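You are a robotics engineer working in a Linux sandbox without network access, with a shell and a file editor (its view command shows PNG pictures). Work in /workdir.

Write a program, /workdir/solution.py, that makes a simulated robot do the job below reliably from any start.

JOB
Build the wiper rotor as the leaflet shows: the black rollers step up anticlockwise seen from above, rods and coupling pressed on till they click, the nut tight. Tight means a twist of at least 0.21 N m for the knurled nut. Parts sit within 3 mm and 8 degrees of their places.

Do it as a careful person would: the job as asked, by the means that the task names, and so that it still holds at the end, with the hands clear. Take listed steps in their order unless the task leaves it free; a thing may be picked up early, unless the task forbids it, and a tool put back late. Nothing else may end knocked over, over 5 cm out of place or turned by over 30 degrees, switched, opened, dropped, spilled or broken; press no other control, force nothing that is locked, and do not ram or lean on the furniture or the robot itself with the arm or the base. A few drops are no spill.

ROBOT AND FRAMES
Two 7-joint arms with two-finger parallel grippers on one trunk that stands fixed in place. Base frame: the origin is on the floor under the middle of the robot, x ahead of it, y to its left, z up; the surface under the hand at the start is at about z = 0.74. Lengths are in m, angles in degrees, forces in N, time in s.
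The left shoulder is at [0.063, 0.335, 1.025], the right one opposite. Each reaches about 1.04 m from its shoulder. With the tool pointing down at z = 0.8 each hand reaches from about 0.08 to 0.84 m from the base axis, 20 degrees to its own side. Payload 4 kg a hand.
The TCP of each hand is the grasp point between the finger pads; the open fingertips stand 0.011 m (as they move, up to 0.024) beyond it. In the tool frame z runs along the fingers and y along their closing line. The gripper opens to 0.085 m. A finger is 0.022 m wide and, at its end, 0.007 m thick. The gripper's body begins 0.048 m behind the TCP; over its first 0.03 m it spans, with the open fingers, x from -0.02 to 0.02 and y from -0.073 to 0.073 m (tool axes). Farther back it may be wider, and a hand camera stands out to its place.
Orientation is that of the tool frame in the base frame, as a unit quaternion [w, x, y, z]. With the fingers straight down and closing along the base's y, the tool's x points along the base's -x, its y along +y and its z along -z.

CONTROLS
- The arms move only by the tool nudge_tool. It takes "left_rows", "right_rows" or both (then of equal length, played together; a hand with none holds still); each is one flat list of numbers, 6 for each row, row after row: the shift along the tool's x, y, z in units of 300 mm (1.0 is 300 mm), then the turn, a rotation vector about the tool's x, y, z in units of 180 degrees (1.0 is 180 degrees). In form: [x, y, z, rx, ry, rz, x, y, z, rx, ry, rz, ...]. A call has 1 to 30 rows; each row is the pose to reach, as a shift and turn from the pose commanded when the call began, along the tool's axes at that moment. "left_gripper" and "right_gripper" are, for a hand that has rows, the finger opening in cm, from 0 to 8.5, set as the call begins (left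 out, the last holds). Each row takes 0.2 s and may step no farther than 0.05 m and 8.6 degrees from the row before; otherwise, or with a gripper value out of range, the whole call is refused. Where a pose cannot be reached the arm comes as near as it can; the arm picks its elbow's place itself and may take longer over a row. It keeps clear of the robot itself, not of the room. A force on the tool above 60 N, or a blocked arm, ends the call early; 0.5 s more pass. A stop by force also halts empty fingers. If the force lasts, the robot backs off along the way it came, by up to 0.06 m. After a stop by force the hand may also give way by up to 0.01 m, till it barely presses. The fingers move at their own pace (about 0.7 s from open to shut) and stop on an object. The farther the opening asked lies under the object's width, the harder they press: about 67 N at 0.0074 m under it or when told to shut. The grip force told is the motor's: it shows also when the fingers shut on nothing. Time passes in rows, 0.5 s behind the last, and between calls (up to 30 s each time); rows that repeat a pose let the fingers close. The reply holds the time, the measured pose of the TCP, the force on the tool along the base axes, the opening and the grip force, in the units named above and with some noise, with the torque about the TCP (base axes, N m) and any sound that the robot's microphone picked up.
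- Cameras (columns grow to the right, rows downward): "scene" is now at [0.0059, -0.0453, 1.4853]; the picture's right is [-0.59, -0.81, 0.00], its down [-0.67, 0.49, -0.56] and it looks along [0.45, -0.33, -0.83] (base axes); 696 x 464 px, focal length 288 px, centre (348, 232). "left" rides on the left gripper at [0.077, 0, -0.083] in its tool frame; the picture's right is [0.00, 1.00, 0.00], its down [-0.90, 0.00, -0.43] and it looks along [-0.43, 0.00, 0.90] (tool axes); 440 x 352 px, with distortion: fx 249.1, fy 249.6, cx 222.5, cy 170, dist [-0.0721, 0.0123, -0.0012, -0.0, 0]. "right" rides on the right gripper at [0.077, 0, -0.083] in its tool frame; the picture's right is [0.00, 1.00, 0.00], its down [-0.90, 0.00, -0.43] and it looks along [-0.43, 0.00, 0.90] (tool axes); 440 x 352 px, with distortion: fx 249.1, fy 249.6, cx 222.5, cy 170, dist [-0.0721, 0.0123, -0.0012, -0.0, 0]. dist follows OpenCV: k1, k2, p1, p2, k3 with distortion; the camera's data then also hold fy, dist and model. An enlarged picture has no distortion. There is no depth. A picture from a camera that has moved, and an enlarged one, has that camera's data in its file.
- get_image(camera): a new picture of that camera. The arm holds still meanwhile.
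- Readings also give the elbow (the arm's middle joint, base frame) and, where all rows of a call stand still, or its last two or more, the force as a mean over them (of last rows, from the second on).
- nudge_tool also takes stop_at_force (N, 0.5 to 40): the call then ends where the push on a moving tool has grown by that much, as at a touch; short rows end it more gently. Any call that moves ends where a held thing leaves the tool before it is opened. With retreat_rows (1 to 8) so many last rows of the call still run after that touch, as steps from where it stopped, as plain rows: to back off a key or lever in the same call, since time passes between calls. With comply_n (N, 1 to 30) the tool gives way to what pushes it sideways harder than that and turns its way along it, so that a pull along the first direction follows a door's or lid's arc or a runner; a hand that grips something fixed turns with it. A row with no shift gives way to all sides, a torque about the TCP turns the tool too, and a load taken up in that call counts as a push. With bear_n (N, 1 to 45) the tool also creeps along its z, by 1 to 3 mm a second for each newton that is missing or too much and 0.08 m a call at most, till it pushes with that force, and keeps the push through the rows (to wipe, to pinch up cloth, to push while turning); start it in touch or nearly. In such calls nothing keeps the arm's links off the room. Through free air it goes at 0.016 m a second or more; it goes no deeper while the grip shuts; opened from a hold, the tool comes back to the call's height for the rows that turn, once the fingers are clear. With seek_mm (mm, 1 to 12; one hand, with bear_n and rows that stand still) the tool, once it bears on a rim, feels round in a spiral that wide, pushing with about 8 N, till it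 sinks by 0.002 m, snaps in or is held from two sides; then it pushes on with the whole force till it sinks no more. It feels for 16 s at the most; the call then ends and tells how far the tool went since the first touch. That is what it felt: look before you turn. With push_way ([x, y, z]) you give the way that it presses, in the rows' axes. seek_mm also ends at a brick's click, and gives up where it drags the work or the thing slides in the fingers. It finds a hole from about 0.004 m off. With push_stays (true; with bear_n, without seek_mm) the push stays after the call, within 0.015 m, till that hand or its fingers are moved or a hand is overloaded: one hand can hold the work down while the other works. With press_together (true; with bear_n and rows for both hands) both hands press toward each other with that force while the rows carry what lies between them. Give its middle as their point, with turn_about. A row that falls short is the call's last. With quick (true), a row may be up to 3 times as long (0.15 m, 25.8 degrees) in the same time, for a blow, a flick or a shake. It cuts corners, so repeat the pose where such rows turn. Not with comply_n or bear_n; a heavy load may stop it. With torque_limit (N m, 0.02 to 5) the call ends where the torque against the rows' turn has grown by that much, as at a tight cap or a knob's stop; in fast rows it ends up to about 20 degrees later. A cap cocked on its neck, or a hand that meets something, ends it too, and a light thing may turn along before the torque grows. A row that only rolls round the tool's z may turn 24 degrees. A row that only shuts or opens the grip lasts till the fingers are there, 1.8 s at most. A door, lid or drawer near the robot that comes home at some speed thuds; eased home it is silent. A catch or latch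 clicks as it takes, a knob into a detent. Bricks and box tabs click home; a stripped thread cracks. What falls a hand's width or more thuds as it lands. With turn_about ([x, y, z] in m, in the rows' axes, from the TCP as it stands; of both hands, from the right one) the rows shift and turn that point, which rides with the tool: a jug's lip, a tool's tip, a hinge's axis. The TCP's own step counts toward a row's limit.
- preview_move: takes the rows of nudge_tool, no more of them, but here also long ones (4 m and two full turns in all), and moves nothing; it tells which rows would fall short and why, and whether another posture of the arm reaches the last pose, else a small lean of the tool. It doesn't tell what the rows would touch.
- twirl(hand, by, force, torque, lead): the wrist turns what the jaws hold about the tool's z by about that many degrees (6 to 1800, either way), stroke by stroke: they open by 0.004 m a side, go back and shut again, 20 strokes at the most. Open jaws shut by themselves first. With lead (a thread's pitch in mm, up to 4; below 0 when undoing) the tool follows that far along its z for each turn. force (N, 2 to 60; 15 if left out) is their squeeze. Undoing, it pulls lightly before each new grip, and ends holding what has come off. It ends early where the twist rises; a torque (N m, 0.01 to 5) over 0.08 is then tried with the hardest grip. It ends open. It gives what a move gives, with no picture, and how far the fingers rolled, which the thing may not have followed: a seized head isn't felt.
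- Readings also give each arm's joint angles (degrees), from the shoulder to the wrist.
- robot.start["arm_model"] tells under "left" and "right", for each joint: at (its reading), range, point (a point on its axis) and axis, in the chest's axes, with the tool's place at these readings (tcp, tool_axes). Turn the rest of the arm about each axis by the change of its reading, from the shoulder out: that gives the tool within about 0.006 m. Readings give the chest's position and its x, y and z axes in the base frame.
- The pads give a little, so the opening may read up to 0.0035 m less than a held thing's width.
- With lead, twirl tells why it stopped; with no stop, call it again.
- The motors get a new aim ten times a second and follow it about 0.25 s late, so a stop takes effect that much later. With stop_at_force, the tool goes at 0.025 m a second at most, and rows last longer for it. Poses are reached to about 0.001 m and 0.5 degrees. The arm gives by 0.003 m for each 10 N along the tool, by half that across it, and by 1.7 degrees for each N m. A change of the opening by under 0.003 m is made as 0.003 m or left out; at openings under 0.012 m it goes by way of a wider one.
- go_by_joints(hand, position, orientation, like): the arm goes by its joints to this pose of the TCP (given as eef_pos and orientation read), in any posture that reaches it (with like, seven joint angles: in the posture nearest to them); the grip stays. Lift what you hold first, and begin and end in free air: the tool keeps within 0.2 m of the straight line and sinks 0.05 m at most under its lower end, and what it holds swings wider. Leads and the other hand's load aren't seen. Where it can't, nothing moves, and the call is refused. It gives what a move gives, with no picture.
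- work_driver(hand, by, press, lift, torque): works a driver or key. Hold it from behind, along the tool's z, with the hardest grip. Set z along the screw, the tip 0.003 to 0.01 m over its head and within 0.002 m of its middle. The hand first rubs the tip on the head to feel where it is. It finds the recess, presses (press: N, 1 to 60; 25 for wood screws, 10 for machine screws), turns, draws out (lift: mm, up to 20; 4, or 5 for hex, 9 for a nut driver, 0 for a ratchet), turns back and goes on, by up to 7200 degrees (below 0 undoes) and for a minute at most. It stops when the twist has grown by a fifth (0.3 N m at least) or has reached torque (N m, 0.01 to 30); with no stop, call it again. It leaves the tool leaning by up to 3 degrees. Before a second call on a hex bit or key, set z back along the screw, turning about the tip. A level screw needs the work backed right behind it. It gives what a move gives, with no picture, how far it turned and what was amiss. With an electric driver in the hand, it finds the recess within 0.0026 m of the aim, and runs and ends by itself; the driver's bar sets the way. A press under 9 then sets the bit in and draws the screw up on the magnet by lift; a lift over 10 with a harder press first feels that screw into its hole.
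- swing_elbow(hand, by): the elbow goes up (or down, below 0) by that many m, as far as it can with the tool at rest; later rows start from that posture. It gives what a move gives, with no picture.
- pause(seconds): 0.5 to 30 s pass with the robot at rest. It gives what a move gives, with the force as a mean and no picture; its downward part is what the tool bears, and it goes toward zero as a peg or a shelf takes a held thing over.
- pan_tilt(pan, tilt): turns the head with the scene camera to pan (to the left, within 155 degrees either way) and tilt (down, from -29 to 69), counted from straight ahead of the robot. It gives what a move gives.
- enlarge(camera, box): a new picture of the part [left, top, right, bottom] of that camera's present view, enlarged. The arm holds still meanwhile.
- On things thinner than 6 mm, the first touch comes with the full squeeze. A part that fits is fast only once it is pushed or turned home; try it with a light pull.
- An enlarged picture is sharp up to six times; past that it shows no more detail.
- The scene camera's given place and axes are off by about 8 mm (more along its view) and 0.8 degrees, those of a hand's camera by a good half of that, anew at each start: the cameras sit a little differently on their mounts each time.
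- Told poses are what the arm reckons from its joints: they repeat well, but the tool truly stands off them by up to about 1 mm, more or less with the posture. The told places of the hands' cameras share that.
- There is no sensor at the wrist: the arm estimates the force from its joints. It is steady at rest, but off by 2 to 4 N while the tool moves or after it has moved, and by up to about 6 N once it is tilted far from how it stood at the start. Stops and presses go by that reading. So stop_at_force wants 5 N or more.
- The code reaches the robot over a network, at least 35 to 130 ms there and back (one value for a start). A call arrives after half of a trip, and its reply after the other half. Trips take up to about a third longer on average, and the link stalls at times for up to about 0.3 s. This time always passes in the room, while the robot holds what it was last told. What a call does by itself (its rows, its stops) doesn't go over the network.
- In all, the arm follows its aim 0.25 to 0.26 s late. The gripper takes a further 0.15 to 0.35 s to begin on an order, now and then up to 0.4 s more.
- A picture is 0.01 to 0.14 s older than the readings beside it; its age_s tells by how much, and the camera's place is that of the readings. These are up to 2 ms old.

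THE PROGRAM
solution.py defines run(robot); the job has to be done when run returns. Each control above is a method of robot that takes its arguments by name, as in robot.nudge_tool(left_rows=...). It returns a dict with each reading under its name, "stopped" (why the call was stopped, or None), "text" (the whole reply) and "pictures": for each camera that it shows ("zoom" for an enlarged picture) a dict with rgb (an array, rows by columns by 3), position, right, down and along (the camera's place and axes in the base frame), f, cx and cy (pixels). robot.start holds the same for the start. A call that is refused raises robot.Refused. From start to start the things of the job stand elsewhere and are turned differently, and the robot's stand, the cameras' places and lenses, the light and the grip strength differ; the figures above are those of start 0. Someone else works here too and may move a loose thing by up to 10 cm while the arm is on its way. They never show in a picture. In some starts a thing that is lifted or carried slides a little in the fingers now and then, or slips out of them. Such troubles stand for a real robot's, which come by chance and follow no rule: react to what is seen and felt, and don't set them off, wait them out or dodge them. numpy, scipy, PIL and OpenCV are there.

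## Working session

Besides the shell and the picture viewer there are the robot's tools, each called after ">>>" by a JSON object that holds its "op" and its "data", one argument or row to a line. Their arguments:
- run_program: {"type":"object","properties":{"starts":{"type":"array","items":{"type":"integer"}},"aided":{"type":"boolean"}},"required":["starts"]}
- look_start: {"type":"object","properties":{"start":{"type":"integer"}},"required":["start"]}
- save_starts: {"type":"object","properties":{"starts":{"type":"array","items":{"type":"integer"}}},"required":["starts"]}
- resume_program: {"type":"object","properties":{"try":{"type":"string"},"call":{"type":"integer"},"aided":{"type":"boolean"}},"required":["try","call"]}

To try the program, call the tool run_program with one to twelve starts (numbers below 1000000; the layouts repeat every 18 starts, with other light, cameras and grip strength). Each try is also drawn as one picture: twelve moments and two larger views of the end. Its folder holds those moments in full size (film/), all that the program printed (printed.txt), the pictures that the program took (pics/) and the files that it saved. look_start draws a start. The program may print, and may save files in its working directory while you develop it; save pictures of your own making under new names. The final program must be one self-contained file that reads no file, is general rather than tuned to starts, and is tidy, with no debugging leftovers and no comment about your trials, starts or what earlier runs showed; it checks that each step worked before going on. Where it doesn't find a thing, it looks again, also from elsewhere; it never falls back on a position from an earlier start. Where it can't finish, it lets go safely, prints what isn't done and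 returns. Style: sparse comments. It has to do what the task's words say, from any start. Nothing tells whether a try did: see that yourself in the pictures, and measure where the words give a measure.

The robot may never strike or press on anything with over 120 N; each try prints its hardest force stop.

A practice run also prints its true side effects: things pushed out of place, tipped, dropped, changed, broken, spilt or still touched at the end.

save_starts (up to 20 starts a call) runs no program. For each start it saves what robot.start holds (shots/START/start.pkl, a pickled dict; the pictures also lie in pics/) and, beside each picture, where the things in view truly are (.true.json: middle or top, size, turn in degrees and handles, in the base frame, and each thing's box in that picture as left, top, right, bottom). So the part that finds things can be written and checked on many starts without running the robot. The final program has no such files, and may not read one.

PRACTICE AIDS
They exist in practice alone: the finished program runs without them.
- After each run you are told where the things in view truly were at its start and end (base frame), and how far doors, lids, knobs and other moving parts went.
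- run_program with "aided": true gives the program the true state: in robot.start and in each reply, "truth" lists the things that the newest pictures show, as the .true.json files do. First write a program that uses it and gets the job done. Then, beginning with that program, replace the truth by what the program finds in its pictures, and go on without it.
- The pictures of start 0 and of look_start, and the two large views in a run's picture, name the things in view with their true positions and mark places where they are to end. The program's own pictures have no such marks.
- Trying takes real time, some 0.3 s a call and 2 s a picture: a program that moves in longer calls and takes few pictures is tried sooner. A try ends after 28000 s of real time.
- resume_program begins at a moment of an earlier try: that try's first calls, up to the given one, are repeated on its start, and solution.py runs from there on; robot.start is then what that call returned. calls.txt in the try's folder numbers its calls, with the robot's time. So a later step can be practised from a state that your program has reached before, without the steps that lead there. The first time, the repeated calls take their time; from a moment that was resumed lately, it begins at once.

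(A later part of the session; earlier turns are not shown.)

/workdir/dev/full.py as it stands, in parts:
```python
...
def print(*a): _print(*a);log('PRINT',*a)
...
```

```bash
cd /workdir && cat src/a_geom.py src/d_hand.py
```

```text
"""Builds the wiper rotor with the right arm, guided by its hand camera.

Lengths are in mm and angles in degrees; the robot's own units appear only in Hand.
"""
import cv2
import numpy as np
from scipy.optimize import least_squares
from scipy.spatial import cKDTree
from scipy.spatial.transform import Rotation

UP = np.array([0.0, 0.0, 1.0])
BENCH = 740.0


class Trouble(Exception):
    """A step did not work; it may be tried again."""


class GiveUp(Exception):
    """The job cannot be carried on."""


def vec(*values):
    return np.array(values, float)


def norm(v):
    return float(np.linalg.norm(v))


def wrap(angle, period=360.0):
    return (angle + period / 2) % period - period / 2


def bearing(v):
    return float(np.degrees(np.arctan2(v[1], v[0])))


def heading(angle):
    return vec(np.cos(np.radians(angle)), np.sin(np.radians(angle)), 0)


def turn(v):
    return Rotation.from_rotvec(v, degrees=True).as_matrix()


def turn_of(R):
    return Rotation.from_matrix(R).as_rotvec(degrees=True)


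def tool_axes(yaw, tilt=0.0):
    """Fingers down and leaning towards yaw by tilt; the camera is on the side opposite to yaw."""
    return turn(UP * yaw) @ turn([0, -tilt, 0]) @ np.diag([-1.0, 1.0, -1.0])


class Pose:
    def __init__(self, p=(0, 0, 0), R=np.eye(3)):
        self.p, self.R = np.array(p, float), R

    def __call__(self, points):
        return np.asarray(points) @ self.R.T + self.p

    def __mul__(self, other):
        return Pose(self(other.p), self.R @ other.R)

    def inverse(self):
        return Pose(-self.p @ self.R, self.R.T)

    def local(self, points):
        return (np.asarray(points) - self.p) @ self.R

    def shifted(self, d):
        return Pose(self.p + d, self.R)

    def varied(self, x):
        return Pose(self.p + self.R @ x[:3], self.R @ turn(x[3:]))

    @property
    def yaw(self):
        return bearing(self.R[:, 0])

    @property
    def lean(self):
        return float(np.degrees(np.arccos(np.clip(self.R[2, 2], -1, 1))))


def upright(p, yaw=0.0):
    return Pose(p, turn(UP * yaw))


def circle(x, y, z, r, n):
    a = np.linspace(0, 2 * np.pi, n, endpoint=False)
    out = np.stack([np.cos(a), np.sin(a), 0 * a], 1)
    return vec(x, y, z) + r * out, np.cross(UP, out)


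def segment(a, b, step):
    a, b = vec(*a), vec(*b)
    t = np.linspace(0, 1, max(2, int(norm(b - a) / step) + 1))[:, None]
    return a + t * (b - a), (b - a) / norm(b - a) + 0 * t


class Shape:
    """Circular rims (x, y, z, r), upright cylinders (x, y, z0, z1, r) and straight edges.

    Walls show their sides as edges; cores only hide what is behind them.
    """

    def __init__(self, rims=(), walls=(), cores=(), lines=()):
        self.rims, self.walls, self.cores, self.lines = list(rims), list(walls), list(cores), list(lines)

    def __add__(self, other):
        return Shape(self.rims + other.rims, self.walls + other.walls,
                     self.cores + other.cores, self.lines + other.lines)

    def at(self, x, y, z):
        def move(cylinders):
            return [(a + x, b + y, z0 + z, z1 + z, r) for a, b, z0, z1, r in cylinders]
        return Shape([(a + x, b + y, c + z, r) for a, b, c, r in self.rims], move(self.walls), move(self.cores),
                     [(vec(*a) + (x, y, z), vec(*b) + (x, y, z)) for a, b in self.lines])

    def solid(self):
        return Shape(cores=self.walls + self.cores)

    def hides(self, points, eye):
        hidden = np.zeros(len(points), bool)
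        d = eye - points
        d[np.abs(d[:, 2]) < 1e-6, 2] = 1e-6
        for x, y, z0, z1, r in self.walls + self.cores:
            ends = np.clip((vec(z0 + 0.3, z1 - 0.3) - points[:, 2:]) / d[:, 2:], 0, 1)
            t0, t1 = ends.min(1), ends.max(1)
            o = points[:, :2] - (x, y)
            t = np.clip(-(o * d[:, :2]).sum(1) / ((d[:, :2] ** 2).sum(1) + 1e-9), t0, t1)
            hidden |= (np.linalg.norm(o + t[:, None] * d[:, :2], axis=1) < r - 0.3) & (t1 > t0)
        return hidden

    def outline(self, eye):
        """The edge points seen from eye, and the edges' directions."""
        curves = [circle(*rim, int(np.clip(4 * rim[3], 24, 120))) for rim in self.rims]
        curves += [segment(a, b, 2.5) for a, b in self.lines]
        for x, y, z0, z1, r in self.walls:
            d = eye[:2] - (x, y)
            half = np.degrees(np.arccos(min(1.0, r / max(norm(d), 1e-6))))
            for side in (-1, 1):
                foot = vec(x, y, 0) + r * heading(bearing(d) + side * half)
                curves.append(segment(foot + UP * (z0 + 0.9), foot + UP * (z1 - 0.9), 2.5))
        points, along = np.vstack([c[0] for c in curves]), np.vstack([c[1] for c in curves])
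        seen = ~self.hides(points, eye)
        return points[seen], along[seen]

    def tops(self):
        """Points round the top of each cylinder, for keeping clear of it."""
        return np.vstack([circle(x, y, z1, r, int(np.clip(r, 8, 40)))[0] for x, y, _, z1, r in self.walls + self.cores])


def sleeve(height, radius, bore):
    return Shape([(0, 0, height, radius - 0.5), (0, 0, height, bore), (0, 0, 0.3, radius)],
                 [(0, 0, 0, height, radius)])


def marks(shape):
    """The part of the shape's outline that tells how it is turned."""
    return Shape([rim for rim in shape.rims if rim[0] or rim[1]], shape.walls, shape.cores)


PITCH_RADIUS = 44.0
SOCKETS = [PITCH_RADIUS * heading(120 * k) for k in range(3)]
SOCKET_TOP = 20.0
SHOULDER = 123.0
SHAFT_TOP = 192.0
ROD_FOOT = 4.5
COUPLING_FOOT = 178.0
THREAD_PITCH = 1.75
RUN_DOWN = 2160.0       # about how far the nut turns till it meets the dish
RACK_TOP = 30.0
RACK_SLOTS = [vec(0, y, 0) for y in (60, 0, -60)]


def spider_shape():
    shape = Shape([(0, 0, 20, 14.3), (0, 0, 20, 7.25)], cores=[(0, 0, 0, 20, 15)])
    for s in SOCKETS:
        side = np.cross(UP, s) * 5.5 / PITCH_RADIUS
        shape += Shape([(s[0], s[1], 8, 11), (s[0], s[1], 8, 5.6)], cores=[(s[0], s[1], 0, 8, 11)],
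                       lines=[(0.4 * s + k * side + 8 * UP, 0.75 * s + k * side + 8 * UP) for k in (-1, 1)])
    return shape


def turned(*steps, top=(), bottom=()):
    """A round part as seen from any side: its steps (z0, z1, r) and the radii of further rims on its end faces."""
    rims = [(0, 0, z, r - 0.4) for z0, z1, r in steps for z in (z0, z1)]
    rims += [(0, 0, steps[-1][1], r) for r in top] + [(0, 0, 0, r) for r in bottom]
    return Shape(rims, [(0, 0, *step) for step in steps])


class Kind:
    def __init__(self, label, count, height, width, pinch, shape, body, colour, face=0, least=0.6, slide=0):
        self.label, self.count, self.height, self.width, self.shape = label, count, height, width, shape
        self.pinch = pinch      # height of the fingertips over its foot
        self.body = body        # its shape once it has fallen over
        self.colour = colour    # ranges of lightness and yellowness against the mat
        self.face = face        # radius of a circle on the top face, where its colour is read
        self.least = least      # how well its edges have to match
        self.slide = slide      # how far it may slide down its rod once let go
        self.keyed = not slide  # it has a right way up
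        self.hull = np.vstack([shape.tops(), shape.tops() * (1, 1, 0)])

    def at_rest(self, spot, yaw, lean):
        """Its pose over spot when it stands (lean 0), lies (90) or is upside down (180)."""
        R = turn(UP * yaw) @ turn([0, lean, 0])
        return Pose(spot + UP * (self.width if lean == 90 else self.height) / 2 - R[:, 2] * self.height / 2, R)


STEEL, YELLOW = ((-0.6, 3), (-0.4, 0.1)), ((-0.5, 3), (0.2, 3))
ROD_SHAPE = Shape([(0, 0, 135, 2.5), (0, 0, 0.5, 5)], [(0, 0, 0, 129, 5)], [(0, 0, 129, 135, 3)])
ROD = Kind('guide rod', 3, 135, 10, 103, ROD_SHAPE, ROD_SHAPE, STEEL)
RING = Kind('thrust ring', 3, 9, 22, 0.5, Shape([(0, 0, 9, 10.5), (0, 0, 9, 6.5)], cores=[(0, 0, 0, 9, 11)]),
            turned((0, 9, 11), top=[6.5], bottom=[6.5]), ((0, 3), (0.03, 0.7)), 8.5, slide=65)
BLACK = Kind('black roller', 3, 20, 26, 3, sleeve(20, 13, 7.5), turned((0, 20, 13), top=[7.5], bottom=[7.5]),
             ((-4, 0.3), (-0.45, 0.1)), 10, 0.42, slide=55)
WHITE = Kind('white roller', 6, 36, 26, 14, sleeve(36, 13, 7.5), turned((0, 36, 13), top=[7.5], bottom=[7.5]),
             ((0.35, 3), (-0.4, 0.05)), 10, 0.7, slide=45)
SPIDER = Kind('top spider', 1, 20, 30, 10, spider_shape(), None, STEEL, 11, 0.5)
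DISH = Kind('distributor dish', 1, 14, 54, 1.2,
            Shape([(0, 0, 12, 27), (0, 0, 12, 24.4), (0, 0, 14, 12), (0, 0, 14, 7.25)], cores=[(0, 0, 0, 12, 27), (0, 0, 0, 14, 12)]),
            turned((0, 12, 27), (12, 14, 12), top=[7.25], bottom=[7.25]), STEEL, 9.6, 0.5)
NUT = Kind('knurled nut', 1, 17, 32, 5, Shape([(0, 0, 17, 15.3), (0, 0, 17, 6.25)], cores=[(0, 0, 0, 17, 16)]),
           turned((0, 5, 11), (5, 17, 15.8), top=[6.25], bottom=[6.25]), YELLOW, 11, 0.7)
COUPLING = Kind('coupling', 1, 22, 34, 5, Shape([(0, 0, 22, 16.4)], [(0, 0, 0, 22, 17)]),
                turned((0, 22, 17), bottom=[5]), YELLOW, 4, 0.7)
LOOSE = [RING, BLACK, WHITE, SPIDER, DISH, NUT, COUPLING]

DISC = Shape([(0, 0, 12, 60)], cores=[(0, 0, 0, 12, 60)])
SHAFT = Shape(cores=[(0, 0, 12, 20, 15), (0, 0, 20, SHOULDER, 10.3), (0, 0, SHOULDER, 156, 7.3),
                     (0, 0, 156, 174, 6.3), (0, 0, 174, SHAFT_TOP, 5)])
BOSSES = Shape([(x, y, SOCKET_TOP, r) for x, y, _ in SOCKETS for r in (10.5, 6.7)],
               cores=[(x, y, 12, SOCKET_TOP, 11) for x, y, _ in SOCKETS])
RACK = Shape(cores=[(0, y, 0, RACK_TOP, 19) for y in range(-60, 61, 15)],
             lines=[((x, -75, RACK_TOP), (x, 75, RACK_TOP)) for x in (-19, 19)]
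             + [((-15, y, RACK_TOP), (15, y, RACK_TOP)) for y in (-79.5, 79.5)])


# From the rack's middle: the wall, the taped-off area, the logger and the places where a part may be put down.
WALL = -240.0
WORK_AREA = vec(-415, -235, -50), vec(70, 380, 50)
LOGGER = np.array([(x, y, 100) for x in range(-170, 0, 20) for y in range(480, 600, 20)], float)
SPOTS = np.array([(x, y, 0) for x in range(-370, -60, 30) for y in range(-160, 360, 30)], float)
# From the right end of its foot.
LEAFLET = np.array([(0.52 * z - 4, y, z) for y in range(-8, 450, 18) for z in range(0, 290, 18)])

# ---------------------------------------------------------------- moving

SHOULDERS = {'right': vec(60, -330, 1025), 'left': vec(60, 330, 1025)}
UPPER_ARM, FOREARM, WRIST_TO_TCP = 420.8, 314.3, 309.5
PALM = -48.0


def tip_reach(opening):
    """How far the fingertips stand beyond the TCP."""
    return float(np.interp(opening, [0, 26, 42, 54, 70, 85], [24, 23.2, 21.6, 19.7, 16, 11]))


def gripper_boxes(opening):
    half, tip = opening / 2, tip_reach(opening)
    boxes = [((-14, -42, -105), (14, 42, PALM)), ((-38, -38, -300), (38, 38, -104)),
             ((-57, -21, -129), (-30, 21, -87)), ((63, -17, -123), (103, 17, -86)),
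             ((30, -8, -134), (70, 8, -107)), ((30, -46, -170), (86, 46, -137)), ((-65, -65, -380), (65, 65, -230))]
    finger = [((-11, half, tip - 38), (11, half + 7.5, tip)), ((-9, half + 7, tip - 42), (9, half + 13.5, tip - 6)),
              ((-14.5, half, tip - 47), (14.5, half + 16, tip - 38)), ((-14.5, half, tip - 60), (14.5, half + 37, tip - 46)),
              ((-20, min(half, 14), -90), (20, half + 15, tip - 60)), ((-12, 40, -98), (12, max(70, half + 40), tip - 66))]
    for (x0, y0, z0), (x1, y1, z1) in finger:
        boxes += [((x0, y0, z0), (x1, y1, z1)), ((x0, -y1, z0), (x1, -y0, z1))]
    return np.array(boxes, float)


def posture(tool):
    """With the elbow up: shoulder-to-wrist distance, the wrist's bend and its roll (joint 7)."""
    d = tool.p - WRIST_TO_TCP * tool.R[:, 2] - SHOULDERS['right']
    span = norm(d)
    inner = np.arccos(np.clip((span ** 2 + FOREARM ** 2 - UPPER_ARM ** 2) / (2 * span * FOREARM), -1, 1))
    pitch = np.arcsin(d[2] / span) - inner
    forearm = np.cos(pitch) * heading(bearing(d)) + np.sin(pitch) * UP
    hinge = tool.R.T @ np.cross(forearm, tool.R[:, 2])
    bend = np.degrees(np.arccos(np.clip(forearm @ tool.R[:, 2], -1, 1)))
    swivel = np.degrees(np.arccos(np.clip(tool.R @ hinge @ heading(bearing(d) + 90) / (norm(hinge) + 1e-9), -1, 1)))
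    return span, bend, float(np.degrees(np.arctan2(hinge[0], -hinge[1]))), swivel


class Chain:
    """The arm's joints, from the robot's own model."""

    def __init__(self, start, side):
        model, chest = start['arm_model'][side], 1000 * vec(*start['chest position'])
        self.at, self.axes = vec(*model['at']), np.array(model['axis'])
        self.points = 1000 * np.array(model['point']) + chest
        self.tool = Pose(1000 * vec(*model['tcp']) + chest, Rotation.from_matrix(np.array(model['tool_axes']).T).as_matrix())

    def forward(self, angles):
        pose, points, axes = Pose(), [], []
        for point, axis, angle in zip(self.points, self.axes, angles - self.at):
            points.append(pose(point))
            axes.append(pose.R @ axis)
            R = turn(axis * angle)
            pose = pose * Pose(point - R @ point, R)
        return pose * self.tool, np.array(points), np.array(axes)

    def solve(self, goal):
        """Joint angles for a pose, with the elbow up."""
        angles = vec(bearing(goal.p - self.points[0]), 25, 0, 85, 0, 70, posture(goal)[2])
        free = [0, 1, 3, 4, 5, 6]
        for _ in range(40):
            tool, points, axes = self.forward(angles)
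            error = np.r_[goal.p - tool.p, 300 * np.radians(turn_of(goal.R @ tool.R.T))]
            J = np.vstack([np.cross(axes, tool.p - points).T, 300 * axes.T])[:, free]
            step = np.degrees(np.linalg.solve(J.T @ J + 100 * np.eye(6), J.T @ error))
            angles[free] += step * min(1, 15 / (np.abs(step).max() + 1e-9))
            if np.abs(step).max() < 0.05:
                break
        return angles

    def swing(self, start, goal):
        """The tool's poses as all the joints turn evenly from start to goal."""
        count = 2 + int(max(np.abs(goal - start)[:6].max() / 2.5, abs(goal[6] - start[6]) / 8))
        return [self.forward(angles)[0] for angles in np.linspace(start, goal, count)]


def eased(poses, pace=1.0):
    """Rows along a path of closely spaced poses, starting and ending gently."""
    costs = [max(norm(b.p - a.p) / 45, norm(turn_of(a.R.T @ b.R)) / 7.8, 1e-6) for a, b in zip(poses, poses[1:])]
    marks = np.r_[0, np.cumsum(costs)] / pace
    count = int(np.ceil(max(1.35 * marks[-1], min(3, 8 * marks[-1]), 1)))
    speed = np.minimum(1, np.minimum(np.arange(count) + 0.8, count - np.arange(count) - 0.2) / (0.25 * count))
    rows = []
    for mark in np.cumsum(speed) / speed.sum() * marks[-1]:
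        i = min(np.searchsorted(marks, mark), len(poses) - 1)
        a, b, t = poses[i - 1], poses[i], (mark - marks[i - 1]) / (marks[i] - marks[i - 1])
        rows.append(Pose(a.p + t * (b.p - a.p), a.R @ turn(t * turn_of(a.R.T @ b.R))))
    return rows


class Hand:
    def __init__(self, robot, side):
        self.robot, self.side = robot, side
        self.chain = Chain(robot.start, side)
        self.bias = np.zeros(3)
        self.trim = np.zeros(6)
        self.heard = ''
        self.read(robot.start)
        self.aim = self.tool

    def read(self, reply):
        w, x, y, z = reply[self.side + '_orientation']
        self.reply = reply
        self.tool = Pose(1000 * vec(*reply[self.side + '_eef_pos']) + self.bias, Rotation.from_quat([x, y, z, w]).as_matrix())
        self.opening = 1000 * reply[self.side + '_opening']
        self.force = vec(*reply[self.side + '_force'])
        self.torque = vec(*reply[self.side + '_ft_torque'])
        self.joints = vec(*reply[self.side + '_joint angles'])
        self.heard += ' '.join(line for line in reply['text'].splitlines() if line.startswith('heard'))
        return reply['stopped']

    def play(self, rows, grip=None, onward=False, **options):
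        """Goes through the poses, one a row; returns why it was stopped, or None.

        With onward they count from the last row instead of from the tool, which gives way under load.
        """
        if grip is not None:
            options[self.side + '_gripper'] = float(np.clip(grip, 0, 85)) / 10
        if not onward:
            self.aim = self.tool
        for first in range(0, len(rows), 30):
            numbers, last = [], np.zeros(3)
            for pose in rows[first:first + 30]:
                step = self.aim.inverse() * pose
                short = turn_of(step.R)
                last = min(short, short * (1 - 360 / max(norm(short), 1e-6)), key=lambda v: norm(v - last))
                numbers += [float(v) for v in np.r_[step.p / 300, last / 180]]
            stopped = self.read(self.robot.nudge_tool(**{self.side + '_rows': numbers}, **options))
            if stopped:
                return stopped
            self.aim = pose
        return None

    def go(self, goal, pace=1.0, rest=0, **options):
        return self.play(eased([self.tool, goal], pace) + [goal] * rest, **options)

    def grip(self, opening):
        return self.play([self.tool] * 2, grip=opening)

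    def bear(self, force, rows=4, **options):
        """Presses straight down with that force."""
        return self.play([self.tool] * rows, bear_n=force, push_way=[float(v) for v in -UP @ self.tool.R], **options)

    def let_go(self, opening):
        """Takes the push off first, so that the hand doesn't dive as the fingers open."""
        if self.force[2] > 5:
            self.bear(2, rows=6)
        self.grip(opening)

    def jump(self, goal):
        """Goes by the joints, which keeps the elbow up; rows would swing it towards the wall as the wrist rolls."""
        x, y, z, w = Rotation.from_matrix(goal.R).as_quat()
        return self.read(self.robot.go_by_joints(
            hand=self.side, position=[float(v) for v in (goal.p - self.bias) / 1000],
            orientation=[float(v) for v in (w, x, y, z)], like=[float(v) for v in self.chain.solve(goal)]))

    def snap(self, box):
        view = View(self.robot.enlarge(camera=self.side, box=[int(round(v)) for v in box])['pictures']['zoom'], self.trim)
        view.boxes = np.delete(gripper_boxes(self.opening), range(1, 7), 0)
        self.bias = self.bias + view.tool.p - self.tool.p
        self.tool = view.tool
        return view

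    def look(self, points, margin=10.0):
        """An enlarged picture that holds the points, with margin round them."""
        d = (self.tool * MOUNT.varied(self.trim)).local(np.atleast_2d(points))
        depth = np.maximum(d[:, 2:], 30)
        uv = d[:, :2] / depth
        uv = LENS_CENTRE + LENS_F * uv / (1 + 0.06 * np.minimum((uv ** 2).sum(1, keepdims=True), 1))
        pad = margin * LENS_F / depth
        low, high = np.clip((uv - pad).min(0), 0, FRAME), np.clip((uv + pad).max(0), 0, FRAME)
        size = vec(*FRAME) * np.clip(((high - low) / FRAME).max(), 0.2, 1)
        low = np.clip((low + high - size) / 2, 0, FRAME - size)
        return self.snap([*low, *(low + size)])
```

```bash
cd /workdir && cat src/e_plan.py dev/debug.py dev/full.py dev/build.sh
```

```text
# ---------------------------------------------------------------- planning

TILTS = (0, -6, 6, -12, 12, -18, 18, -25, 25, -32, 32)
LEANS = range(-60, 46, 5)       # the tilts for turning a fallen part
YAWS = range(0, 360, 10)
GAP = 14.0                      # how much wider than a part the fingers come down
CORNERS = np.array([(i, j, k) for i in (0, 1) for j in (0, 1) for k in (0, 1)])


def extent(R, boxes):
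    """How far the boxes reach from the TCP towards -x, -y and -z."""
    return -(boxes[:, CORNERS, [0, 1, 2]].reshape(-1, 3) @ R.T).min(0)


def lowest(tool, boxes, cloud, margin):
    """The least height of the TCP over this spot at which the boxes clear the cloud."""
    near = cloud[np.linalg.norm(cloud[:, :2] - tool.p[:2], axis=1) < 140 + 300 * norm(tool.R[:2, 2])]
    q, d = tool.local(near)[:, None], 1e-9 - tool.R[2]
    a, b = (boxes[:, 0] - margin - q) / d, (boxes[:, 1] + margin - q) / d
    enter, leave = np.minimum(a, b).max(-1), np.maximum(a, b).min(-1)
    return tool.p[2] + leave[enter < leave].max(initial=-1000)


def strain(tool, spare):
    """A cost for awkward postures; infinite unless the arm reaches them with that much to spare."""
    span, bend, roll, swivel = posture(tool)
    if min(span - 246, 730 - span, 2 * (bend - 11), 2 * (115.5 - bend), 168 - abs(roll), 88 - swivel) < spare:
        return np.inf
    x, y, _ = tool((0, 0, -WRIST_TO_TCP))
    cramped = max(0, y - 200) / 20 + max(0, 230 - x) / 8    # by the left arm and the trunk
    return max(0, span - 695, 290 - span) / 12 + max(0, bend - 100, 25 - bend) / 10 + 0.4 * (roll / 120) ** 4 + cramped


def within_reach(tool):
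    """The same TCP, with the tool leant as far as the arm needs."""
    for _ in range(60):
        span, bend = posture(tool)[:2]
        way = 1 if span > 727 or bend > 114 else -1 if span < 249 or bend < 12 else 0
        if not way:
            break
        tool = Pose(tool.p, turn(way * heading(bearing(tool.p - SHOULDERS['right']) - 90)) @ tool.R)
    return tool


def outward(p):
    """The yaw at which the wrist's roll is in the middle of its range."""
    return bearing(p - SHOULDERS['right']) + 180


def sweep(start, goal):
    """Poses from start to goal; the wrist rolls the way that keeps it within its range."""
    yaws = [bearing(pose.R[:, 1]) - 90 for pose in (start, goal)]
    leans = [tool_axes(yaw).T @ pose.R for yaw, pose in zip(yaws, (start, goal))]
    rolls = [wrap(yaw - outward(pose.p)) for yaw, pose in zip(yaws, (start, goal))]
    change = turn_of(leans[0].T @ leans[1])
    poses = []
    for t in np.linspace(0, 1, 2 + int(max(norm(goal.p - start.p) / 15, abs(rolls[1] - rolls[0]) / 5, norm(change) / 4))):
        p = start.p + t * (goal.p - start.p)
        poses.append(Pose(p, tool_axes(outward(p) + rolls[0] + t * (rolls[1] - rolls[0])) @ leans[0] @ turn(t * change)))
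    return poses


def taut(heights):
    """The lowest arch that lies on or above all the heights."""
    out = np.array(heights, float)
    for i in range(len(out)):
        for j in range(i + 2, len(out)):
            out[i:j + 1] = np.maximum(out[i:j + 1], np.linspace(heights[i], heights[j], j - i + 1))
    return out


def route(start, goal, boxes, cloud, wall, floor):
    """Poses from over the start to over the goal that pass above everything."""
    poses = sweep(start, goal)
    heights = np.linspace(max(floor, start.p[2]), max(floor, goal.p[2]), len(poses))
    for _ in range(5):
        poses = [within_reach(Pose((pose.p[0], pose.p[1], z), pose.R)) for pose, z in zip(poses, heights)]
        poses = [pose.shifted((0, max(0, wall + extent(pose.R, boxes)[1] - pose.p[1]), 0)) for pose in poses]
        needed = np.array([max(lowest(pose, boxes, cloud, 18), BENCH + 50 + extent(pose.R, boxes)[2]) for pose in poses])
        if (needed < heights + 1).all():
            return poses
        heights = taut(np.maximum(heights, needed))
    raise Trouble('there is no clear way for the hand')


def longest_leg(hand, poses, boxes, cloud, wall, floor):
    """The index of a pose far along the route that one even turn of the joints reaches clear of everything."""
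    def clear(pose):
        _, side, under = extent(pose.R, boxes)
        return pose.p[1] - side > wall - 5 and pose.p[2] > max(floor - 10, BENCH + 41 + under, lowest(pose, boxes, cloud, 9))

    last = len(poses) - 1
    while last:
        angles = hand.chain.solve(poses[last])
        if abs(angles[0] - hand.joints[0]) < 75 and all(map(clear, hand.chain.swing(hand.joints, angles)[1:-1])):
            break
        last = last * 2 // 3
    return last


def grasp_pose(kind, foot, yaw, tilt, pinch=None):
    """The tool as it grips a part that stands at foot."""
    R, slope = tool_axes(yaw, tilt), abs(np.sin(np.radians(tilt)))
    aside = np.clip(tilt / 2.5, -8, 8) * (kind.height < 15 and not pinch)
    touch = foot + UP * ((pinch or kind.pinch) + (11 - abs(aside)) * slope)
    return Pose(touch - R @ (aside, 0, tip_reach(kind.width)), R)


def fallen_grasp(part, yaw, tilt):
    kind = part.kind
    half = (kind.width if part.rest == 90 else kind.height) / 2
    middle = part.pose(100 * UP) if kind is ROD else part.middle
    return grasp_pose(kind, middle - half * UP, yaw, tilt, max(0.5, half - 10))


def open_boxes(kind):
    """The room that the gripper takes as it opens or shuts round such a part."""
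    return np.concatenate([gripper_boxes(kind.width + GAP), gripper_boxes(kind.width)[7:9]])


def landings(kind, grip, rest):
    """The ways to let go of a part held at grip so that it settles in that rest, as (cost, tool pose over the origin)."""
    half, across = (kind.width / 2, kind.height / 2) if rest == 90 else (kind.height / 2, kind.width / 2)
    out = []
    for tilt in LEANS:
        R = tool_axes(0, tilt)
        part = Part(kind, Pose(R=R) * grip)
        height = max(-part.pose(kind.hull)[:, 2].min(), extent(R, open_boxes(kind))[2] + 0.5)
        off, fall = abs(part.pose.lean - rest), height + part.middle[2] - half
        if off <= max(2.6, np.degrees(np.arctan2(across, half)) - 22) and fall < 10:
            out.append((off / 12 + fall / 4 + abs(tilt) / 15, Pose(height * UP - part.middle * (1, 1, 0), R)))
    return sorted(out, key=lambda way: way[0])


def distance(points, cloud):
    """How far each point is from the cloud, seen from above."""
    return cKDTree(cloud[:, :2]).query(points[:, :2])[0]

import pickle,time,sys,traceback
np.set_printoptions(precision=1,suppress=True,linewidth=200)
LOGF=open('log.txt','w'); NPIC=[0]; VIEWS=[]; JOINTS=[]
def log(*a): LOGF.write(' '.join(map(str,a))+'\n');LOGF.flush()
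def vdict(v): return dict(rgb=v.rgb,position=v.told.p/1000,right=v.told.R[:,0],down=v.told.R[:,1],along=v.told.R[:,2],f=v.f,cx=v.centre[0]+.5,cy=v.centre[1]+.5)
def overlay(v,items,name,text=''):
    im=np.ascontiguousarray(v.rgb[...,::-1])
    for shape,pose,scr in items:
        X,_=v.outline(shape,pose,scr)
        for u in v.pixel(pose(X)): cv2.circle(im,tuple(np.round(u*16).astype(int)),8,(0,0,255),-1,cv2.LINE_AA,4)
    cv2.putText(im,f'{NPIC[0]} {name} {text}',(4,14),0,.45,(0,255,255),1,cv2.LINE_AA)
    cv2.imwrite(f'o{NPIC[0]:03d}.jpg',im,[1,92]);NPIC[0]+=1
_fit=fit
def fit(views,shape,pose,spread,**k):
    out=_fit(views,shape,pose,spread,**k)
    who=sys._getframe(1).f_code.co_name
    if who not in('best_yaw','sight_rack','<listcomp>','calibrate') and 'trim' not in k:
        v=views[0];sup=v.support(shape,out,k.get('screens',()));d=(k.get('prior') or pose).inverse()*out
        log(f'  [{NPIC[0]}] fit {who}',out.p,'y %.1f'%out.yaw,'d',d.p,turn_of(d.R),'sup %.2f'%sup,*(['%.2f'%v.support(Shape([r],cores=shape.walls+shape.cores),out) for r in shape.rims[:4]] if who=='see_held' else []))
        overlay(v,[(shape,out,k.get('screens',()))],who,'%.2f'%sup)
    return out
_read=Hand.read; NCALL=[0]
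def _r(self,reply):
    s=_read(self,reply)
    snd=[l for l in reply['text'].split('\n') if 'sound' in l.lower() or l.startswith('heard')]
    log(f"{sys._getframe(1).f_code.co_name}<{sys._getframe(2).f_code.co_name}<{sys._getframe(3).f_code.co_name} t={reply['clock']:.1f}",self.tool.p,'F',self.force,'w %.1f g %.0f'%(self.opening,reply[self.side+'_grasp_force']),(s or '')[15:75],*snd,*([self.joints.round().astype(int)] if sys._getframe(1).f_code.co_name=='jump' else []))
    if self.side=='right': JOINTS.append(np.r_[self.tool.p,self.tool.R.ravel(),self.joints,1000*vec(*reply['right_elbow'])])
    return s
Hand.read=_r
_snap=Hand.snap
def _s(self,box):
    v=_snap(self,box);VIEWS.append((NPIC[0],vdict(v),self.trim,self.opening));return v
Hand.snap=_s
def dump(): np.save('joints.npy',np.array(JOINTS));pickle.dump(VIEWS,open('views.pkl','wb'))
_print=print
def print(*a): _print(*a);log('PRINT',*a)
_insist=Job.insist
def _i(self,name,*a):
    log('==',name,'cpu %.0f'%time.process_time());return _insist(self,name,*a)
Job.insist=_i
_cg=Job.choose_grasp
def _c(self,part,seat,*a):
    r=_cg(self,part,seat,*a);log('  grasp',part.pose.p,np.array(r));return r
Job.choose_grasp=_c
_lu=Job.line_up
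def _l(self,seat):
    r=_lu(self,seat);log('  lined',np.array(r),'foot',self.rotor.local(self.hand.tool(self.held.pose.p))-seat.foot,'grip',self.held.pose.p);return r
Job.line_up=_l
_gap=Job.gap
def _g(self,seat):
    r=_gap(self,seat);log('  gap %.1f'%r);return r
Job.gap=_g
_rf=Job.rotor_spin
def _f(self):
    r=_rf(self);log('  spin %.1f'%r,'wound %.0f'%self.wound,'tq %.2f'%self.hand.torque[2],'F',self.hand.force,'rotor',self.rotor.p,'yaw %.1f'%self.rotor.yaw,'z %.1f'%self.hand.tool.p[2]);return r
Job.rotor_spin=_f
_sk=Job.plan_strokes
def _k(self,seat):
    r=_sk(self,seat);log('  stroke',r);return r
Job.plan_strokes=_k
_ts=Job.take_stock
def _s2(self,views):
    r=_ts(self,views);log('  stock',r,'trim',self.hand.trim,' '.join('%s(%d,%d,%.1f)'%(p.kind.label[:5],*p.pose.p[:2],p.merit) for p in self.parts));return r
Job.take_stock=_s2
_ex=Job.examine
def _e(self,part):
    n=len(VIEWS);r=_ex(self,part);log('  examine',part.kind.label,part.rest,part.middle,'%.2f'%part.merit,'views',n,len(VIEWS),'->',r and (r.rest,r.middle,round(bearing(r.pose.R[:,2])),round(r.pose.lean)));return r
Job.examine=_e
_ct=Job.choose_turn
def _t(self,part,seat):
    r=_ct(self,part,seat);log('  turn %.1f'%r[0],r[1] and (r[1].p,r[1].R[:,2]*100));return r
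Job.choose_turn=_t
_cl=Job.choose_landing
def _la(self,rest):
    r=_cl(self,rest);log('  landing',rest,r and (r.p,r.R[:,2]*100));return r
Job.choose_landing=_la
_lr=Job.look_round
def _lo(self):
    _lr(self);log('  round',' '.join('%s%d(%d,%d,%.1f)'%(p.kind.label[:5],p.rest,*p.middle[:2],p.merit) for p in self.parts))
Job.look_round=_lo
_run=run
def run(robot):
    try: _run(robot)
    except Exception: print(traceback.format_exc()[-600:])
    dump()
#!/bin/bash
cd /workdir; cat src/*.py "$@" > solution.py; python -c "import ast;ast.parse(open('solution.py').read())"
```

```bash
cd /workdir && for s in 19 11 12 23 31; do echo "=== $s"; awk '/== coupling/{f=1} f' runs/021_start$s/log.txt | grep -v '^jump' | cut -c1-190 | sed -n 8,42p; done
```

```text
=== 19
play<go<lift t=943.0 [ 387.8 -219.8  795.7] F [ 0.4  0.6 -0.8] w 33.7 g 65 
play<go<travel t=944.2 [ 388.3 -220.   825.4] F [ 0.2  0.8 -0.4] w 33.7 g 65 
play<go<travel t=952.8 [ 527.5 -185.5  985.3] F [-0.6  0.  -1.3] w 33.7 g 65 
  [129] fit measure_rotor [ 735.3 -132.4  741.5] y 87.7 d [-0.2 -0.  -0.3] [-0.   0.  -0.1] sup 0.72
  [130] fit see_held [ 735.7 -132.6  955. ] y -162.3 d [ 0.4 -0.7 -1.5] [ 0.3  0.2 -0. ] sup 0.97 0.98
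play<line_up<_l t=957.5 [ 731.1 -134.6  968.3] F [ 1.  -0.2 -1.1] w 33.7 g 65 
  lined [110.   0.] foot [-0.1  0.3 17.9] grip [-1.9 -0.7 31.2]
  gap 17.9
play<go<insert t=958.9 [ 730.4 -135.   958.2] F [-1.9 -1.7 -2.6] w 33.7 g 65 3 (right hand): the force on the tool changed by as much as 
  gap 7.7
  gap 7.7
  gap 7.7
play<grip<let_go t=960.2 [ 731.1 -134.4  960.6] F [ 0.8 -0.9 -0.7] w 44.4 g 0 
play<go<lift t=961.4 [ 731.  -133.6  984.8] F [ 0.7 -0.4 -0.7] w 44.4 g 0 
play<grip<press_top t=963.1 [ 731.3 -134.4  985.2] F [ 0.5 -0.7 -0.7] w 0.0 g 51 
play<go<press_top t=964.0 [ 741.1 -130.8  987.7] F [ 0.6 -1.  -0.6] w 0.0 g 51 
play<go<press_top t=965.6 [ 741.8 -130.4  976.1] F [0.7 0.1 0.1] w 0.0 g 51 3 (right hand): the force on the tool changed by as much as 
play<bear<press_home t=967.0 [ 742.8 -129.7  975.3] F [ 2.9  0.1 12.5] w 0.0 g 55 
play<bear<press_home t=968.3 [ 743.6 -129.5  973.4] F [ 0.3 -0.4 19.1] w 0.0 g 55 
play<bear<press_home t=969.6 [ 743.5 -129.5  973.4] F [-1.8 -1.1 27.3] w 0.0 g 55 
play<bear<press_home t=971.0 [ 743.4 -129.6  973.3] F [-5.  -2.1 35.5] w 0.0 g 54 
play<bear<press_home t=972.8 [ 744.1 -129.9  973.3] F [-0.6 -1.   0.9] w 0.0 g 52 4 (right hand): the arm was blocked; the commanded pose is n
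play<bear<press_top t=974.6 [ 744.1 -129.9  973.3] F [-0.5 -0.7  0.8] w 0.0 g 55 
play<go<lift t=975.7 [ 743.9 -129.6 1002.5] F [ 0.8  0.1 -1.2] w 0.0 g 52 
play<grip<press_top t=977.4 [ 744.2 -129.5 1003.1] F [ 0.4  0.  -1.4] w 54.1 g 0 
PRINT coupling: the coupling did not click
play<go<lift t=978.6 [ 744.6 -130.2 1027.2] F [ 0.2 -0.8  0.3] w 54.1 g 0 
play<grip<press_top t=980.1 [ 744.2 -130.  1027.7] F [ 0.9 -0.8 -0.3] w 0.0 g 48 
play<go<press_top t=981.4 [ 740.1 -131.   988.2] F [ 0.4 -0.6 -0.5] w 0.0 g 48 
play<go<press_top t=983.1 [ 740.  -130.9  974.3] F [0.5 0.6 0.5] w 0.0 g 48 3 (right hand): the force on the tool changed by as much as 
play<bear<press_home t=984.4 [ 740.2 -130.8  974.1] F [-2.8 -1.2 13.1] w 0.0 g 55 
play<bear<press_home t=985.8 [ 740.3 -130.9  974.1] F [-4.2 -2.4 19.7] w 0.0 g 55 
play<bear<press_home t=987.1 [ 740.4 -130.9  974. ] F [-8.5 -2.6 27.9] w 0.0 g 54 
play<bear<press_home t=988.5 [ 740.3 -131.   973.9] F [-7.7 -4.4 33.3] w 0.0 g 55 
play<bear<press_home t=990.3 [ 741.3 -131.3  973.8] F [0.4 1.1 0.8] w 0.0 g 48 4 (right hand): the arm was blocked; the commanded pose is n
=== 11
play<go<lift t=962.7 [ 631.4 -365.   791.5] F [-1.4  0.8 -0.9] w 33.6 g 56 
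play<go<travel t=964.2 [ 631.5 -365.1  817.3] F [-1.6  1.9 -1.1] w 33.6 g 56 
play<go<travel t=969.6 [ 630.6 -363.9  982.8] F [-1.5 -0.5 -0.7] w 33.6 g 56 
  [138] fit measure_rotor [ 516.2 -182.   740.9] y 61.1 d [ 0.3  0.2 -0.3] [-0.   0.  -0.3] sup 0.78
  [139] fit see_held [ 515.9 -181.3  954.5] y -163.4 d [ 0.9 -0.5 -1. ] [ 0.3  0.7 -0. ] sup 0.99 0.98
play<line_up<_l t=973.4 [ 517.4 -182.   964.6] F [-1.6  0.2 -0.2] w 33.6 g 57 
  lined [135.   0.] foot [-0.3  0.5 17.7] grip [-1.4 -0.5 28. ]
  gap 17.7
play<go<insert t=974.9 [ 517.5 -182.2  954.6] F [-4.2 -0.6 -1.8] w 33.6 g 57 3 (right hand): the force on the tool changed by as much as 
  gap 7.7
  gap 7.7
  gap 7.7
play<grip<let_go t=976.7 [ 517.5 -182.2  954.6] F [-2.2 -0.5  0.3] w 44.4 g 0 
play<go<lift t=978.0 [ 518.5 -182.1  981.8] F [-2.6  0.7 -0.3] w 44.4 g 0 
play<grip<press_top t=979.8 [ 518.5 -182.   981.4] F [-2.4  1.  -0.9] w 0.0 g 47 
play<go<press_top t=980.7 [ 514.8 -182.1  984.8] F [-1.9  0.7  0. ] w 0.0 g 46 
play<go<press_top t=982.3 [ 514.8 -182.4  972.7] F [-1.7  1.6 -0.5] w 0.0 g 46 3 (right hand): the force on the tool changed by as much as 
play<bear<press_home t=983.8 [ 514.9 -182.   969.6] F [-4.1  0.2 13.7] w 0.0 g 48 
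play<bear<press_home t=985.2 [ 514.9 -181.8  968.9] F [-6.  -0.7 21.1] w 0.0 g 48 
play<bear<press_home t=986.7 [ 515.2 -182.   966. ] F [-7.9 -2.8 23.7] w 0.0 g 48 
play<bear<press_home t=988.1 [ 514.7 -181.9  963.5] F [-12.2  -4.9  35.5] w 0.0 g 48  heard: snap
play<bear<press_top t=990.0 [ 514.9 -181.9  963.7] F [-2.9 -1.2  2. ] w 0.0 g 48 
play<go<lift t=991.2 [ 515.7 -182.6  992.9] F [-1.4  1.7 -0.3] w 0.0 g 47 
play<grip<press_top t=992.9 [ 515.8 -182.5  992.6] F [-1.1  1.8 -0.3] w 54.0 g 0 
play<go<lift t=994.1 [ 515.2 -182.8 1017.5] F [-1.9 -0.4 -0.9] w 54.0 g 0 
  [140] fit sighted [ 515.7 -181.7  917.9] y 61.1 d [-0.   0.6 -1.1] [-0. -0.  0.] sup 0.99
PRINT The rotor is built.
play<go<lift t=995.6 [ 514.9 -182.1 1042.8] F [-1.6  0.6 -3.4] w 54.0 g 0 
play<go<travel t=996.9 [ 514.8 -182.1 1042.5] F [-1.8  0.5 -3.4] w 85.2 g 0 
=== 12
play<go<lift t=942.9 [ 612.  -541.3  794.5] F [-0.8  1.5 -1.7] w 33.6 g 44 
play<go<travel t=944.4 [ 612.2 -540.9  825.4] F [-3.1  1.4 -3. ] w 33.6 g 44 
play<go<travel t=950.7 [ 584.9 -352.   984.6] F [-1.4  0.7 -1.5] w 33.6 g 44 
  [133] fit measure_rotor [ 555.2 -139.6  741.3] y -6.5 d [ 0.  -0.4 -0.2] [-0. -0. -0.] sup 0.78
  [134] fit see_held [ 555.8 -139.9  956.4] y -156.5 d [-0.3  0.6  0.5] [-0.  -0.2 -0. ] sup 0.99 1.00
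play<line_up<_l t=954.4 [ 559.  -138.4  966.1] F [-0.6  0.7 -2.3] w 33.6 g 45 
  lined [210.   0.] foot [ 0.3 -1.  18.2] grip [ 1.7  0.6 28.9]
  gap 18.2
play<go<insert t=955.8 [ 556.4 -138.4  954.8] F [-3.6  0.1 -6.2] w 33.6 g 45 3 (right hand): the force on the tool changed by as much as 
  gap 6.9
  gap 6.9
  gap 6.9
play<grip<let_go t=957.7 [ 556.4 -138.4  954.9] F [-1.2  1.7 -0.6] w 44.5 g 0 
play<go<lift t=958.9 [ 559.  -137.7  983.5] F [-0.9  0.7 -1. ] w 44.5 g 0 
play<grip<press_top t=960.5 [ 558.9 -137.7  983.1] F [-0.9  0.7 -1. ] w 0.0 g 36 
play<go<press_top t=961.6 [ 549.5 -142.4  987. ] F [-0.6  0.5 -1. ] w 0.0 g 36 
play<go<press_top t=963.3 [ 550.3 -141.3  971.8] F [-0.3  0.  -0.7] w 0.0 g 36 3 (right hand): the force on the tool changed by as much as 
play<bear<press_home t=964.7 [ 550.3 -141.6  970.4] F [-3.2  0.7 12.7] w 0.0 g 35 
play<bear<press_home t=966.2 [ 549.8 -141.4  966.3] F [-4.2  0.3 16.5] w 0.0 g 35  heard: snap
play<bear<press_top t=968.0 [ 550.  -141.3  966.2] F [-1.4  1.2  2. ] w 0.0 g 35 
play<go<lift t=969.2 [ 549.6 -141.7  994.4] F [-2.1 -0.2 -2.1] w 0.0 g 36 
play<grip<press_top t=971.0 [ 549.5 -141.7  994. ] F [-2.1 -0.2 -2.1] w 54.0 g 0 
play<go<lift t=972.3 [ 549.6 -141.8 1018.9] F [-1.3  1.5 -3.7] w 54.0 g 0 
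  [135] fit sighted [ 555.4 -139.5  919.8] y -6.5 d [0.2 0.1 0.5] [-0.  0. -0.] sup 0.86
PRINT The rotor is built.
play<go<lift t=973.7 [ 550.  -141.2 1044. ] F [-2.4  1.3 -1.7] w 54.0 g 0 
play<go<travel t=975.2 [ 550.1 -141.2 1045.1] F [-1.7  0.2 -1.2] w 84.8 g 0 
=== 23
play<go<lift t=891.8 [ 305.2 -240.6  794.9] F [ 1.   2.9 -2.9] w 33.5 g 51 
play<go<travel t=893.3 [ 305.6 -240.7  827. ] F [ 1.8  1.3 -1.3] w 33.5 g 52 
play<go<travel t=896.0 [ 305.3 -240.7  985.5] F [-0.2  2.1 -2.3] w 33.5 g 52 
  [135] fit measure_rotor [ 480.1 -131.2  740.6] y 54.5 d [-0.3  0.1 -0.1] [-0.   0.   0.7] sup 0.68
  [136] fit see_held [ 477.3 -131.1  955.7] y -156.5 d [ 1.8 -0.5  0.2] [-0.1  0.9  0. ] sup 0.92 0.92
play<line_up<_l t=900.3 [ 487.3 -128.6  965.9] F [-0.1  2.3 -2.1] w 33.5 g 52 
  lined [150.   0.] foot [ 0.1 -0.2 17.8] grip [-0.8 -0.5 30.4]
  gap 17.8
play<go<insert t=901.7 [ 485.9 -128.6  956.9] F [-0.5  2.5 -3.5] w 33.5 g 52 3 (right hand): the force on the tool changed by as much as 
  gap 8.9
  gap 8.9
  gap 8.9
play<grip<let_go t=903.0 [ 487.  -128.6  957.8] F [ 0.8  2.7 -2.3] w 44.5 g 0 
play<go<lift t=904.2 [ 486.7 -128.8  982.3] F [ 1.4  2.8 -2.7] w 44.5 g 0 
play<grip<press_top t=905.9 [ 486.7 -128.9  982.4] F [ 1.   3.  -2.6] w 0.0 g 43 
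play<go<press_top t=907.0 [ 475.8 -132.6  986.3] F [ 0.4  2.4 -1.2] w 0.0 g 43 
play<go<press_top t=908.6 [ 475.6 -133.1  975.1] F [ 1.7  1.7 -1.1] w 0.0 g 43 3 (right hand): the force on the tool changed by as much as 
play<bear<press_home t=910.0 [ 477.1 -132.4  972.7] F [ 0.7  2.5 12.6] w 0.0 g 43 
play<bear<press_home t=911.4 [ 476.9 -132.4  972.3] F [-2.1  0.5 21.2] w 0.0 g 42 
play<bear<press_home t=912.8 [ 476.8 -132.4  972.2] F [-3.5 -0.4 28.4] w 0.0 g 43 
play<bear<press_home t=914.2 [ 476.8 -132.4  972.2] F [-5.4 -1.3 35.8] w 0.0 g 43 
play<bear<press_home t=915.6 [ 476.6 -132.5  972.2] F [-6.5 -2.5 44.9] w 0.0 g 43 
play<bear<press_top t=917.4 [ 476.1 -132.8  972.3] F [0.3 0.4 1.7] w 0.0 g 43 
play<go<lift t=918.5 [ 475.8 -133.  1000. ] F [ 1.5  2.  -1.8] w 0.0 g 42 
play<grip<press_top t=920.4 [ 475.7 -133.1 1000. ] F [ 1.2  2.  -1.8] w 54.9 g 0 
PRINT coupling: the coupling did not click
play<go<lift t=921.5 [ 475.5 -133.  1025.2] F [ 0.7  1.6 -1.9] w 54.9 g 0 
play<grip<press_top t=923.1 [ 475.5 -133.  1024.9] F [ 0.7  1.6 -2. ] w 0.0 g 39 
play<go<press_top t=924.3 [ 475.7 -133.8  986.5] F [-0.5  2.5 -0.9] w 0.0 g 40 
play<go<press_top t=926.0 [ 475.1 -133.2  972.4] F [ 1.1  2.  -0.7] w 0.0 g 43 3 (right hand): the force on the tool changed by as much as 
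play<bear<press_home t=927.4 [ 475.  -133.2  972.2] F [-1.9  0.3 15.1] w 0.0 g 43 
play<bear<press_home t=928.8 [ 475.1 -133.1  972.1] F [-2.9 -0.3 20.7] w 0.0 g 43 
play<bear<press_home t=930.2 [ 475.3 -133.   971.9] F [-4.7 -1.3 28.1] w 0.0 g 42 
play<bear<press_home t=931.5 [ 475.5 -132.8  971.8] F [-4.9 -2.5 37.1] w 0.0 g 43 
play<bear<press_home t=932.9 [ 475.6 -132.7  971.6] F [-6.7 -3.5 45.9] w 0.0 g 43 
=== 31
play<go<lift t=867.4 [ 716.5 -203.9  793.1] F [ 0.7  0.  -0.6] w 33.6 g 32 
play<go<travel t=868.8 [ 716.4 -203.2  817.8] F [ 0.  -0.1 -2.8] w 33.6 g 32 
play<go<travel t=872.0 [ 716.7 -203.6  983.9] F [ 0.  -0.8 -1.5] w 33.6 g 32 
  [137] fit measure_rotor [ 517.1 -150.1  741.7] y 45.1 d [ 0.4  0.2 -0.3] [-0.  -0.  -0.1] sup 0.71
  [138] fit see_held [ 517.2 -150.7  956.4] y -159.9 d [ 0.1  0.3 -0. ] [-0.1 -0.6 -0. ] sup 0.51 0.46
  [139] fit see_held [ 558.8 -264.   956.9] y -160.0 d [-0.1  0.2 -0.3] [-0.1 -0.8 -0. ] sup 0.37 0.28
  [140] fit see_held [ 553.5 -264.5  951.6] y -160.1 d [-0.8 -0.1  0.7] [ 0.   2.2 -0. ] sup 0.87 0.85
  [141] fit see_held [ 555.2 -264.   948.7] y -160.0 d [-1.1  0.   1. ] [-0.   1.3  0. ] sup 0.93 0.93
  [142] fit see_held [ 556.  -264.2  954.8] y -160.1 d [-0.2 -0.  -0.7] [0.1 0.9 0. ] sup 0.84 0.90
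play<go<travel t=878.7 [ 558.6 -263.   992.5] F [ 0.3 -0.6 -2.7] w 33.6 g 32 
  [143] fit measure_rotor [ 516.8 -150.3  741.7] y 45.1 d [-0.3  0.1 -0.1] [-0. -0.  0.] sup 0.73
play<line_up<_l t=881.6 [ 520.6 -150.5  973.8] F [ 0.2 -1.8 -0.4] w 33.6 g 32 
  lined [155.   0.] foot [-0.3 -0.5 17.5] grip [-4.1 -1.  36.6]
  gap 17.5
play<go<insert t=882.9 [ 520.6 -150.6  966.4] F [ 0.6 -0.1  0.2] w 33.6 g 32 3 (right hand): the force on the tool changed by as much as 
  gap 10.1
  gap 10.1
  gap 10.1
play<grip<let_go t=884.1 [ 520.6 -150.6  966.4] F [ 0.7  0.3 -0.5] w 44.4 g 0 
play<go<lift t=885.2 [ 520.9 -150.6  991.4] F [-0.1 -0.2 -1.4] w 44.4 g 0 
play<grip<press_top t=887.1 [ 520.7 -150.6  991.4] F [-0.4 -0.2 -1.4] w 0.0 g 25 
play<go<press_top t=888.1 [ 517.4 -149.2  985.5] F [ 1.  -1.8 -1. ] w 0.0 g 26 
play<go<press_top t=889.4 [ 517.4 -149.6  979.3] F [-0.9 -0.3 -1.5] w 0.0 g 25 3 (right hand): the force on the tool changed by as much as 
play<bear<press_home t=890.7 [ 517.6 -149.3  979.1] F [-4.2 -1.  15. ] w 0.0 g 22 
play<bear<press_home t=892.1 [ 517.7 -149.4  979.1] F [-4.2 -1.7 22.6] w 0.0 g 22 
play<bear<press_home t=893.4 [ 519.1 -149.7  978.8] F [-4.  -3.  29.1] w 0.0 g 22 
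play<bear<press_home t=894.8 [ 519.3 -149.7  978.8] F [-5.3 -3.8 35.7] w 0.0 g 22 
play<bear<press_home t=896.1 [ 524.6 -147.2  977.3] F [ 3.  -2.9 43.4] w 0.0 g 21 
play<bear<press_top t=897.8 [ 518.7 -149.3  979.2] F [1.5 0.2 3.5] w 0.0 g 22 
play<go<lift t=899.0 [ 517.8 -149.5 1006.8] F [ 0.5  0.4 -1.4] w 0.0 g 26 
play<grip<press_top t=900.5 [ 517.8 -149.6 1007. ] F [-0.1  0.4 -1.3] w 53.6 g 0 
PRINT coupling: the coupling did not click
play<go<lift t=901.7 [ 518.  -149.5 1032.3] F [ 0.2 -0.6 -1.9] w 53.6 g 0 
play<grip<press_top t=903.4 [ 518.  -149.4 1032.1] F [ 0.2 -0.5 -1.9] w 0.0 g 26 
play<go<press_top t=904.6 [ 517.4 -149.8  985.4] F [ 0.1 -1.7 -1. ] w 0.0 g 26 
```

```bash
cd /workdir && ls runs/021_start19 | head -5; ls runs/021_start19/film runs/021_start19/pics | tail -20; ls runs/021_start19/o1[23]*; cat dev/mont.py; ls start0/pics; ls runs/003_start4 runs/004_start4 | head -60
```

```text
calls.txt
film
film.png
joints.npy
log.txt
602_zoom.json
602_zoom.png
604_zoom.json
604_zoom.png
606_zoom.json
606_zoom.png
608_zoom.json
608_zoom.png
610_zoom.json
610_zoom.png
612_zoom.json
612_zoom.png
616_zoom.json
616_zoom.png
621_zoom.json
621_zoom.png
630_zoom.json
630_zoom.png
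631_zoom.json
631_zoom.png
runs/021_start19/o120.jpg
runs/021_start19/o121.jpg
runs/021_start19/o122.jpg
runs/021_start19/o123.jpg
runs/021_start19/o124.jpg
runs/021_start19/o125.jpg
runs/021_start19/o126.jpg
runs/021_start19/o127.jpg
runs/021_start19/o128.jpg
runs/021_start19/o129.jpg
runs/021_start19/o130.jpg
import sys,cv2,numpy as np
def mont(ims,cols,out,scale=1):
    ims=[cv2.imread(i) if isinstance(i,str) else i for i in ims]
    h=max(i.shape[0] for i in ims);w=max(i.shape[1] for i in ims)
    rows=(len(ims)+cols-1)//cols
    m=np.zeros((rows*h,cols*w,3),np.uint8)
    for k,i in enumerate(ims): m[k//cols*h:k//cols*h+i.shape[0],k%cols*w:k%cols*w+i.shape[1]]=i
    if scale!=1:m=cv2.resize(m,None,fx=scale,fy=scale,interpolation=cv2.INTER_AREA)
    cv2.imwrite(out,m)
if __name__=='__main__':
    mont(sys.argv[3:],int(sys.argv[2]),sys.argv[1])
000_left.json
000_left.png
000_right.json
000_right.png
000_scene.json
000_scene.png
runs/003_start4:
calls.txt
film
film.png
log.pkl
pics
printed.txt
solution.py

runs/004_start4:
calls.txt
film
film.png
log.pkl
pics
printed.txt
solution.py
```

```bash
cd /workdir && python dev/mont.py /tmp/m.png 3 runs/021_start19/o128.jpg runs/021_start19/o129.jpg runs/021_start19/o130.jpg runs/021_start31/o136.jpg runs/021_start31/o138.jpg runs/021_start31/o142.jpg; ls runs/021_start19/film; python -c "
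import cv2;print(cv2.imread('/workdir/runs/021_start19/film.png').shape)"
```

```text
00_0s.png
01_43s.png
02_80s.png
03_118s.png
04_174s.png
05_248s.png
06_397s.png
07_550s.png
08_718s.png
09_842s.png
10_987s.png
11_1138s.png
(1000, 1280, 3)
```

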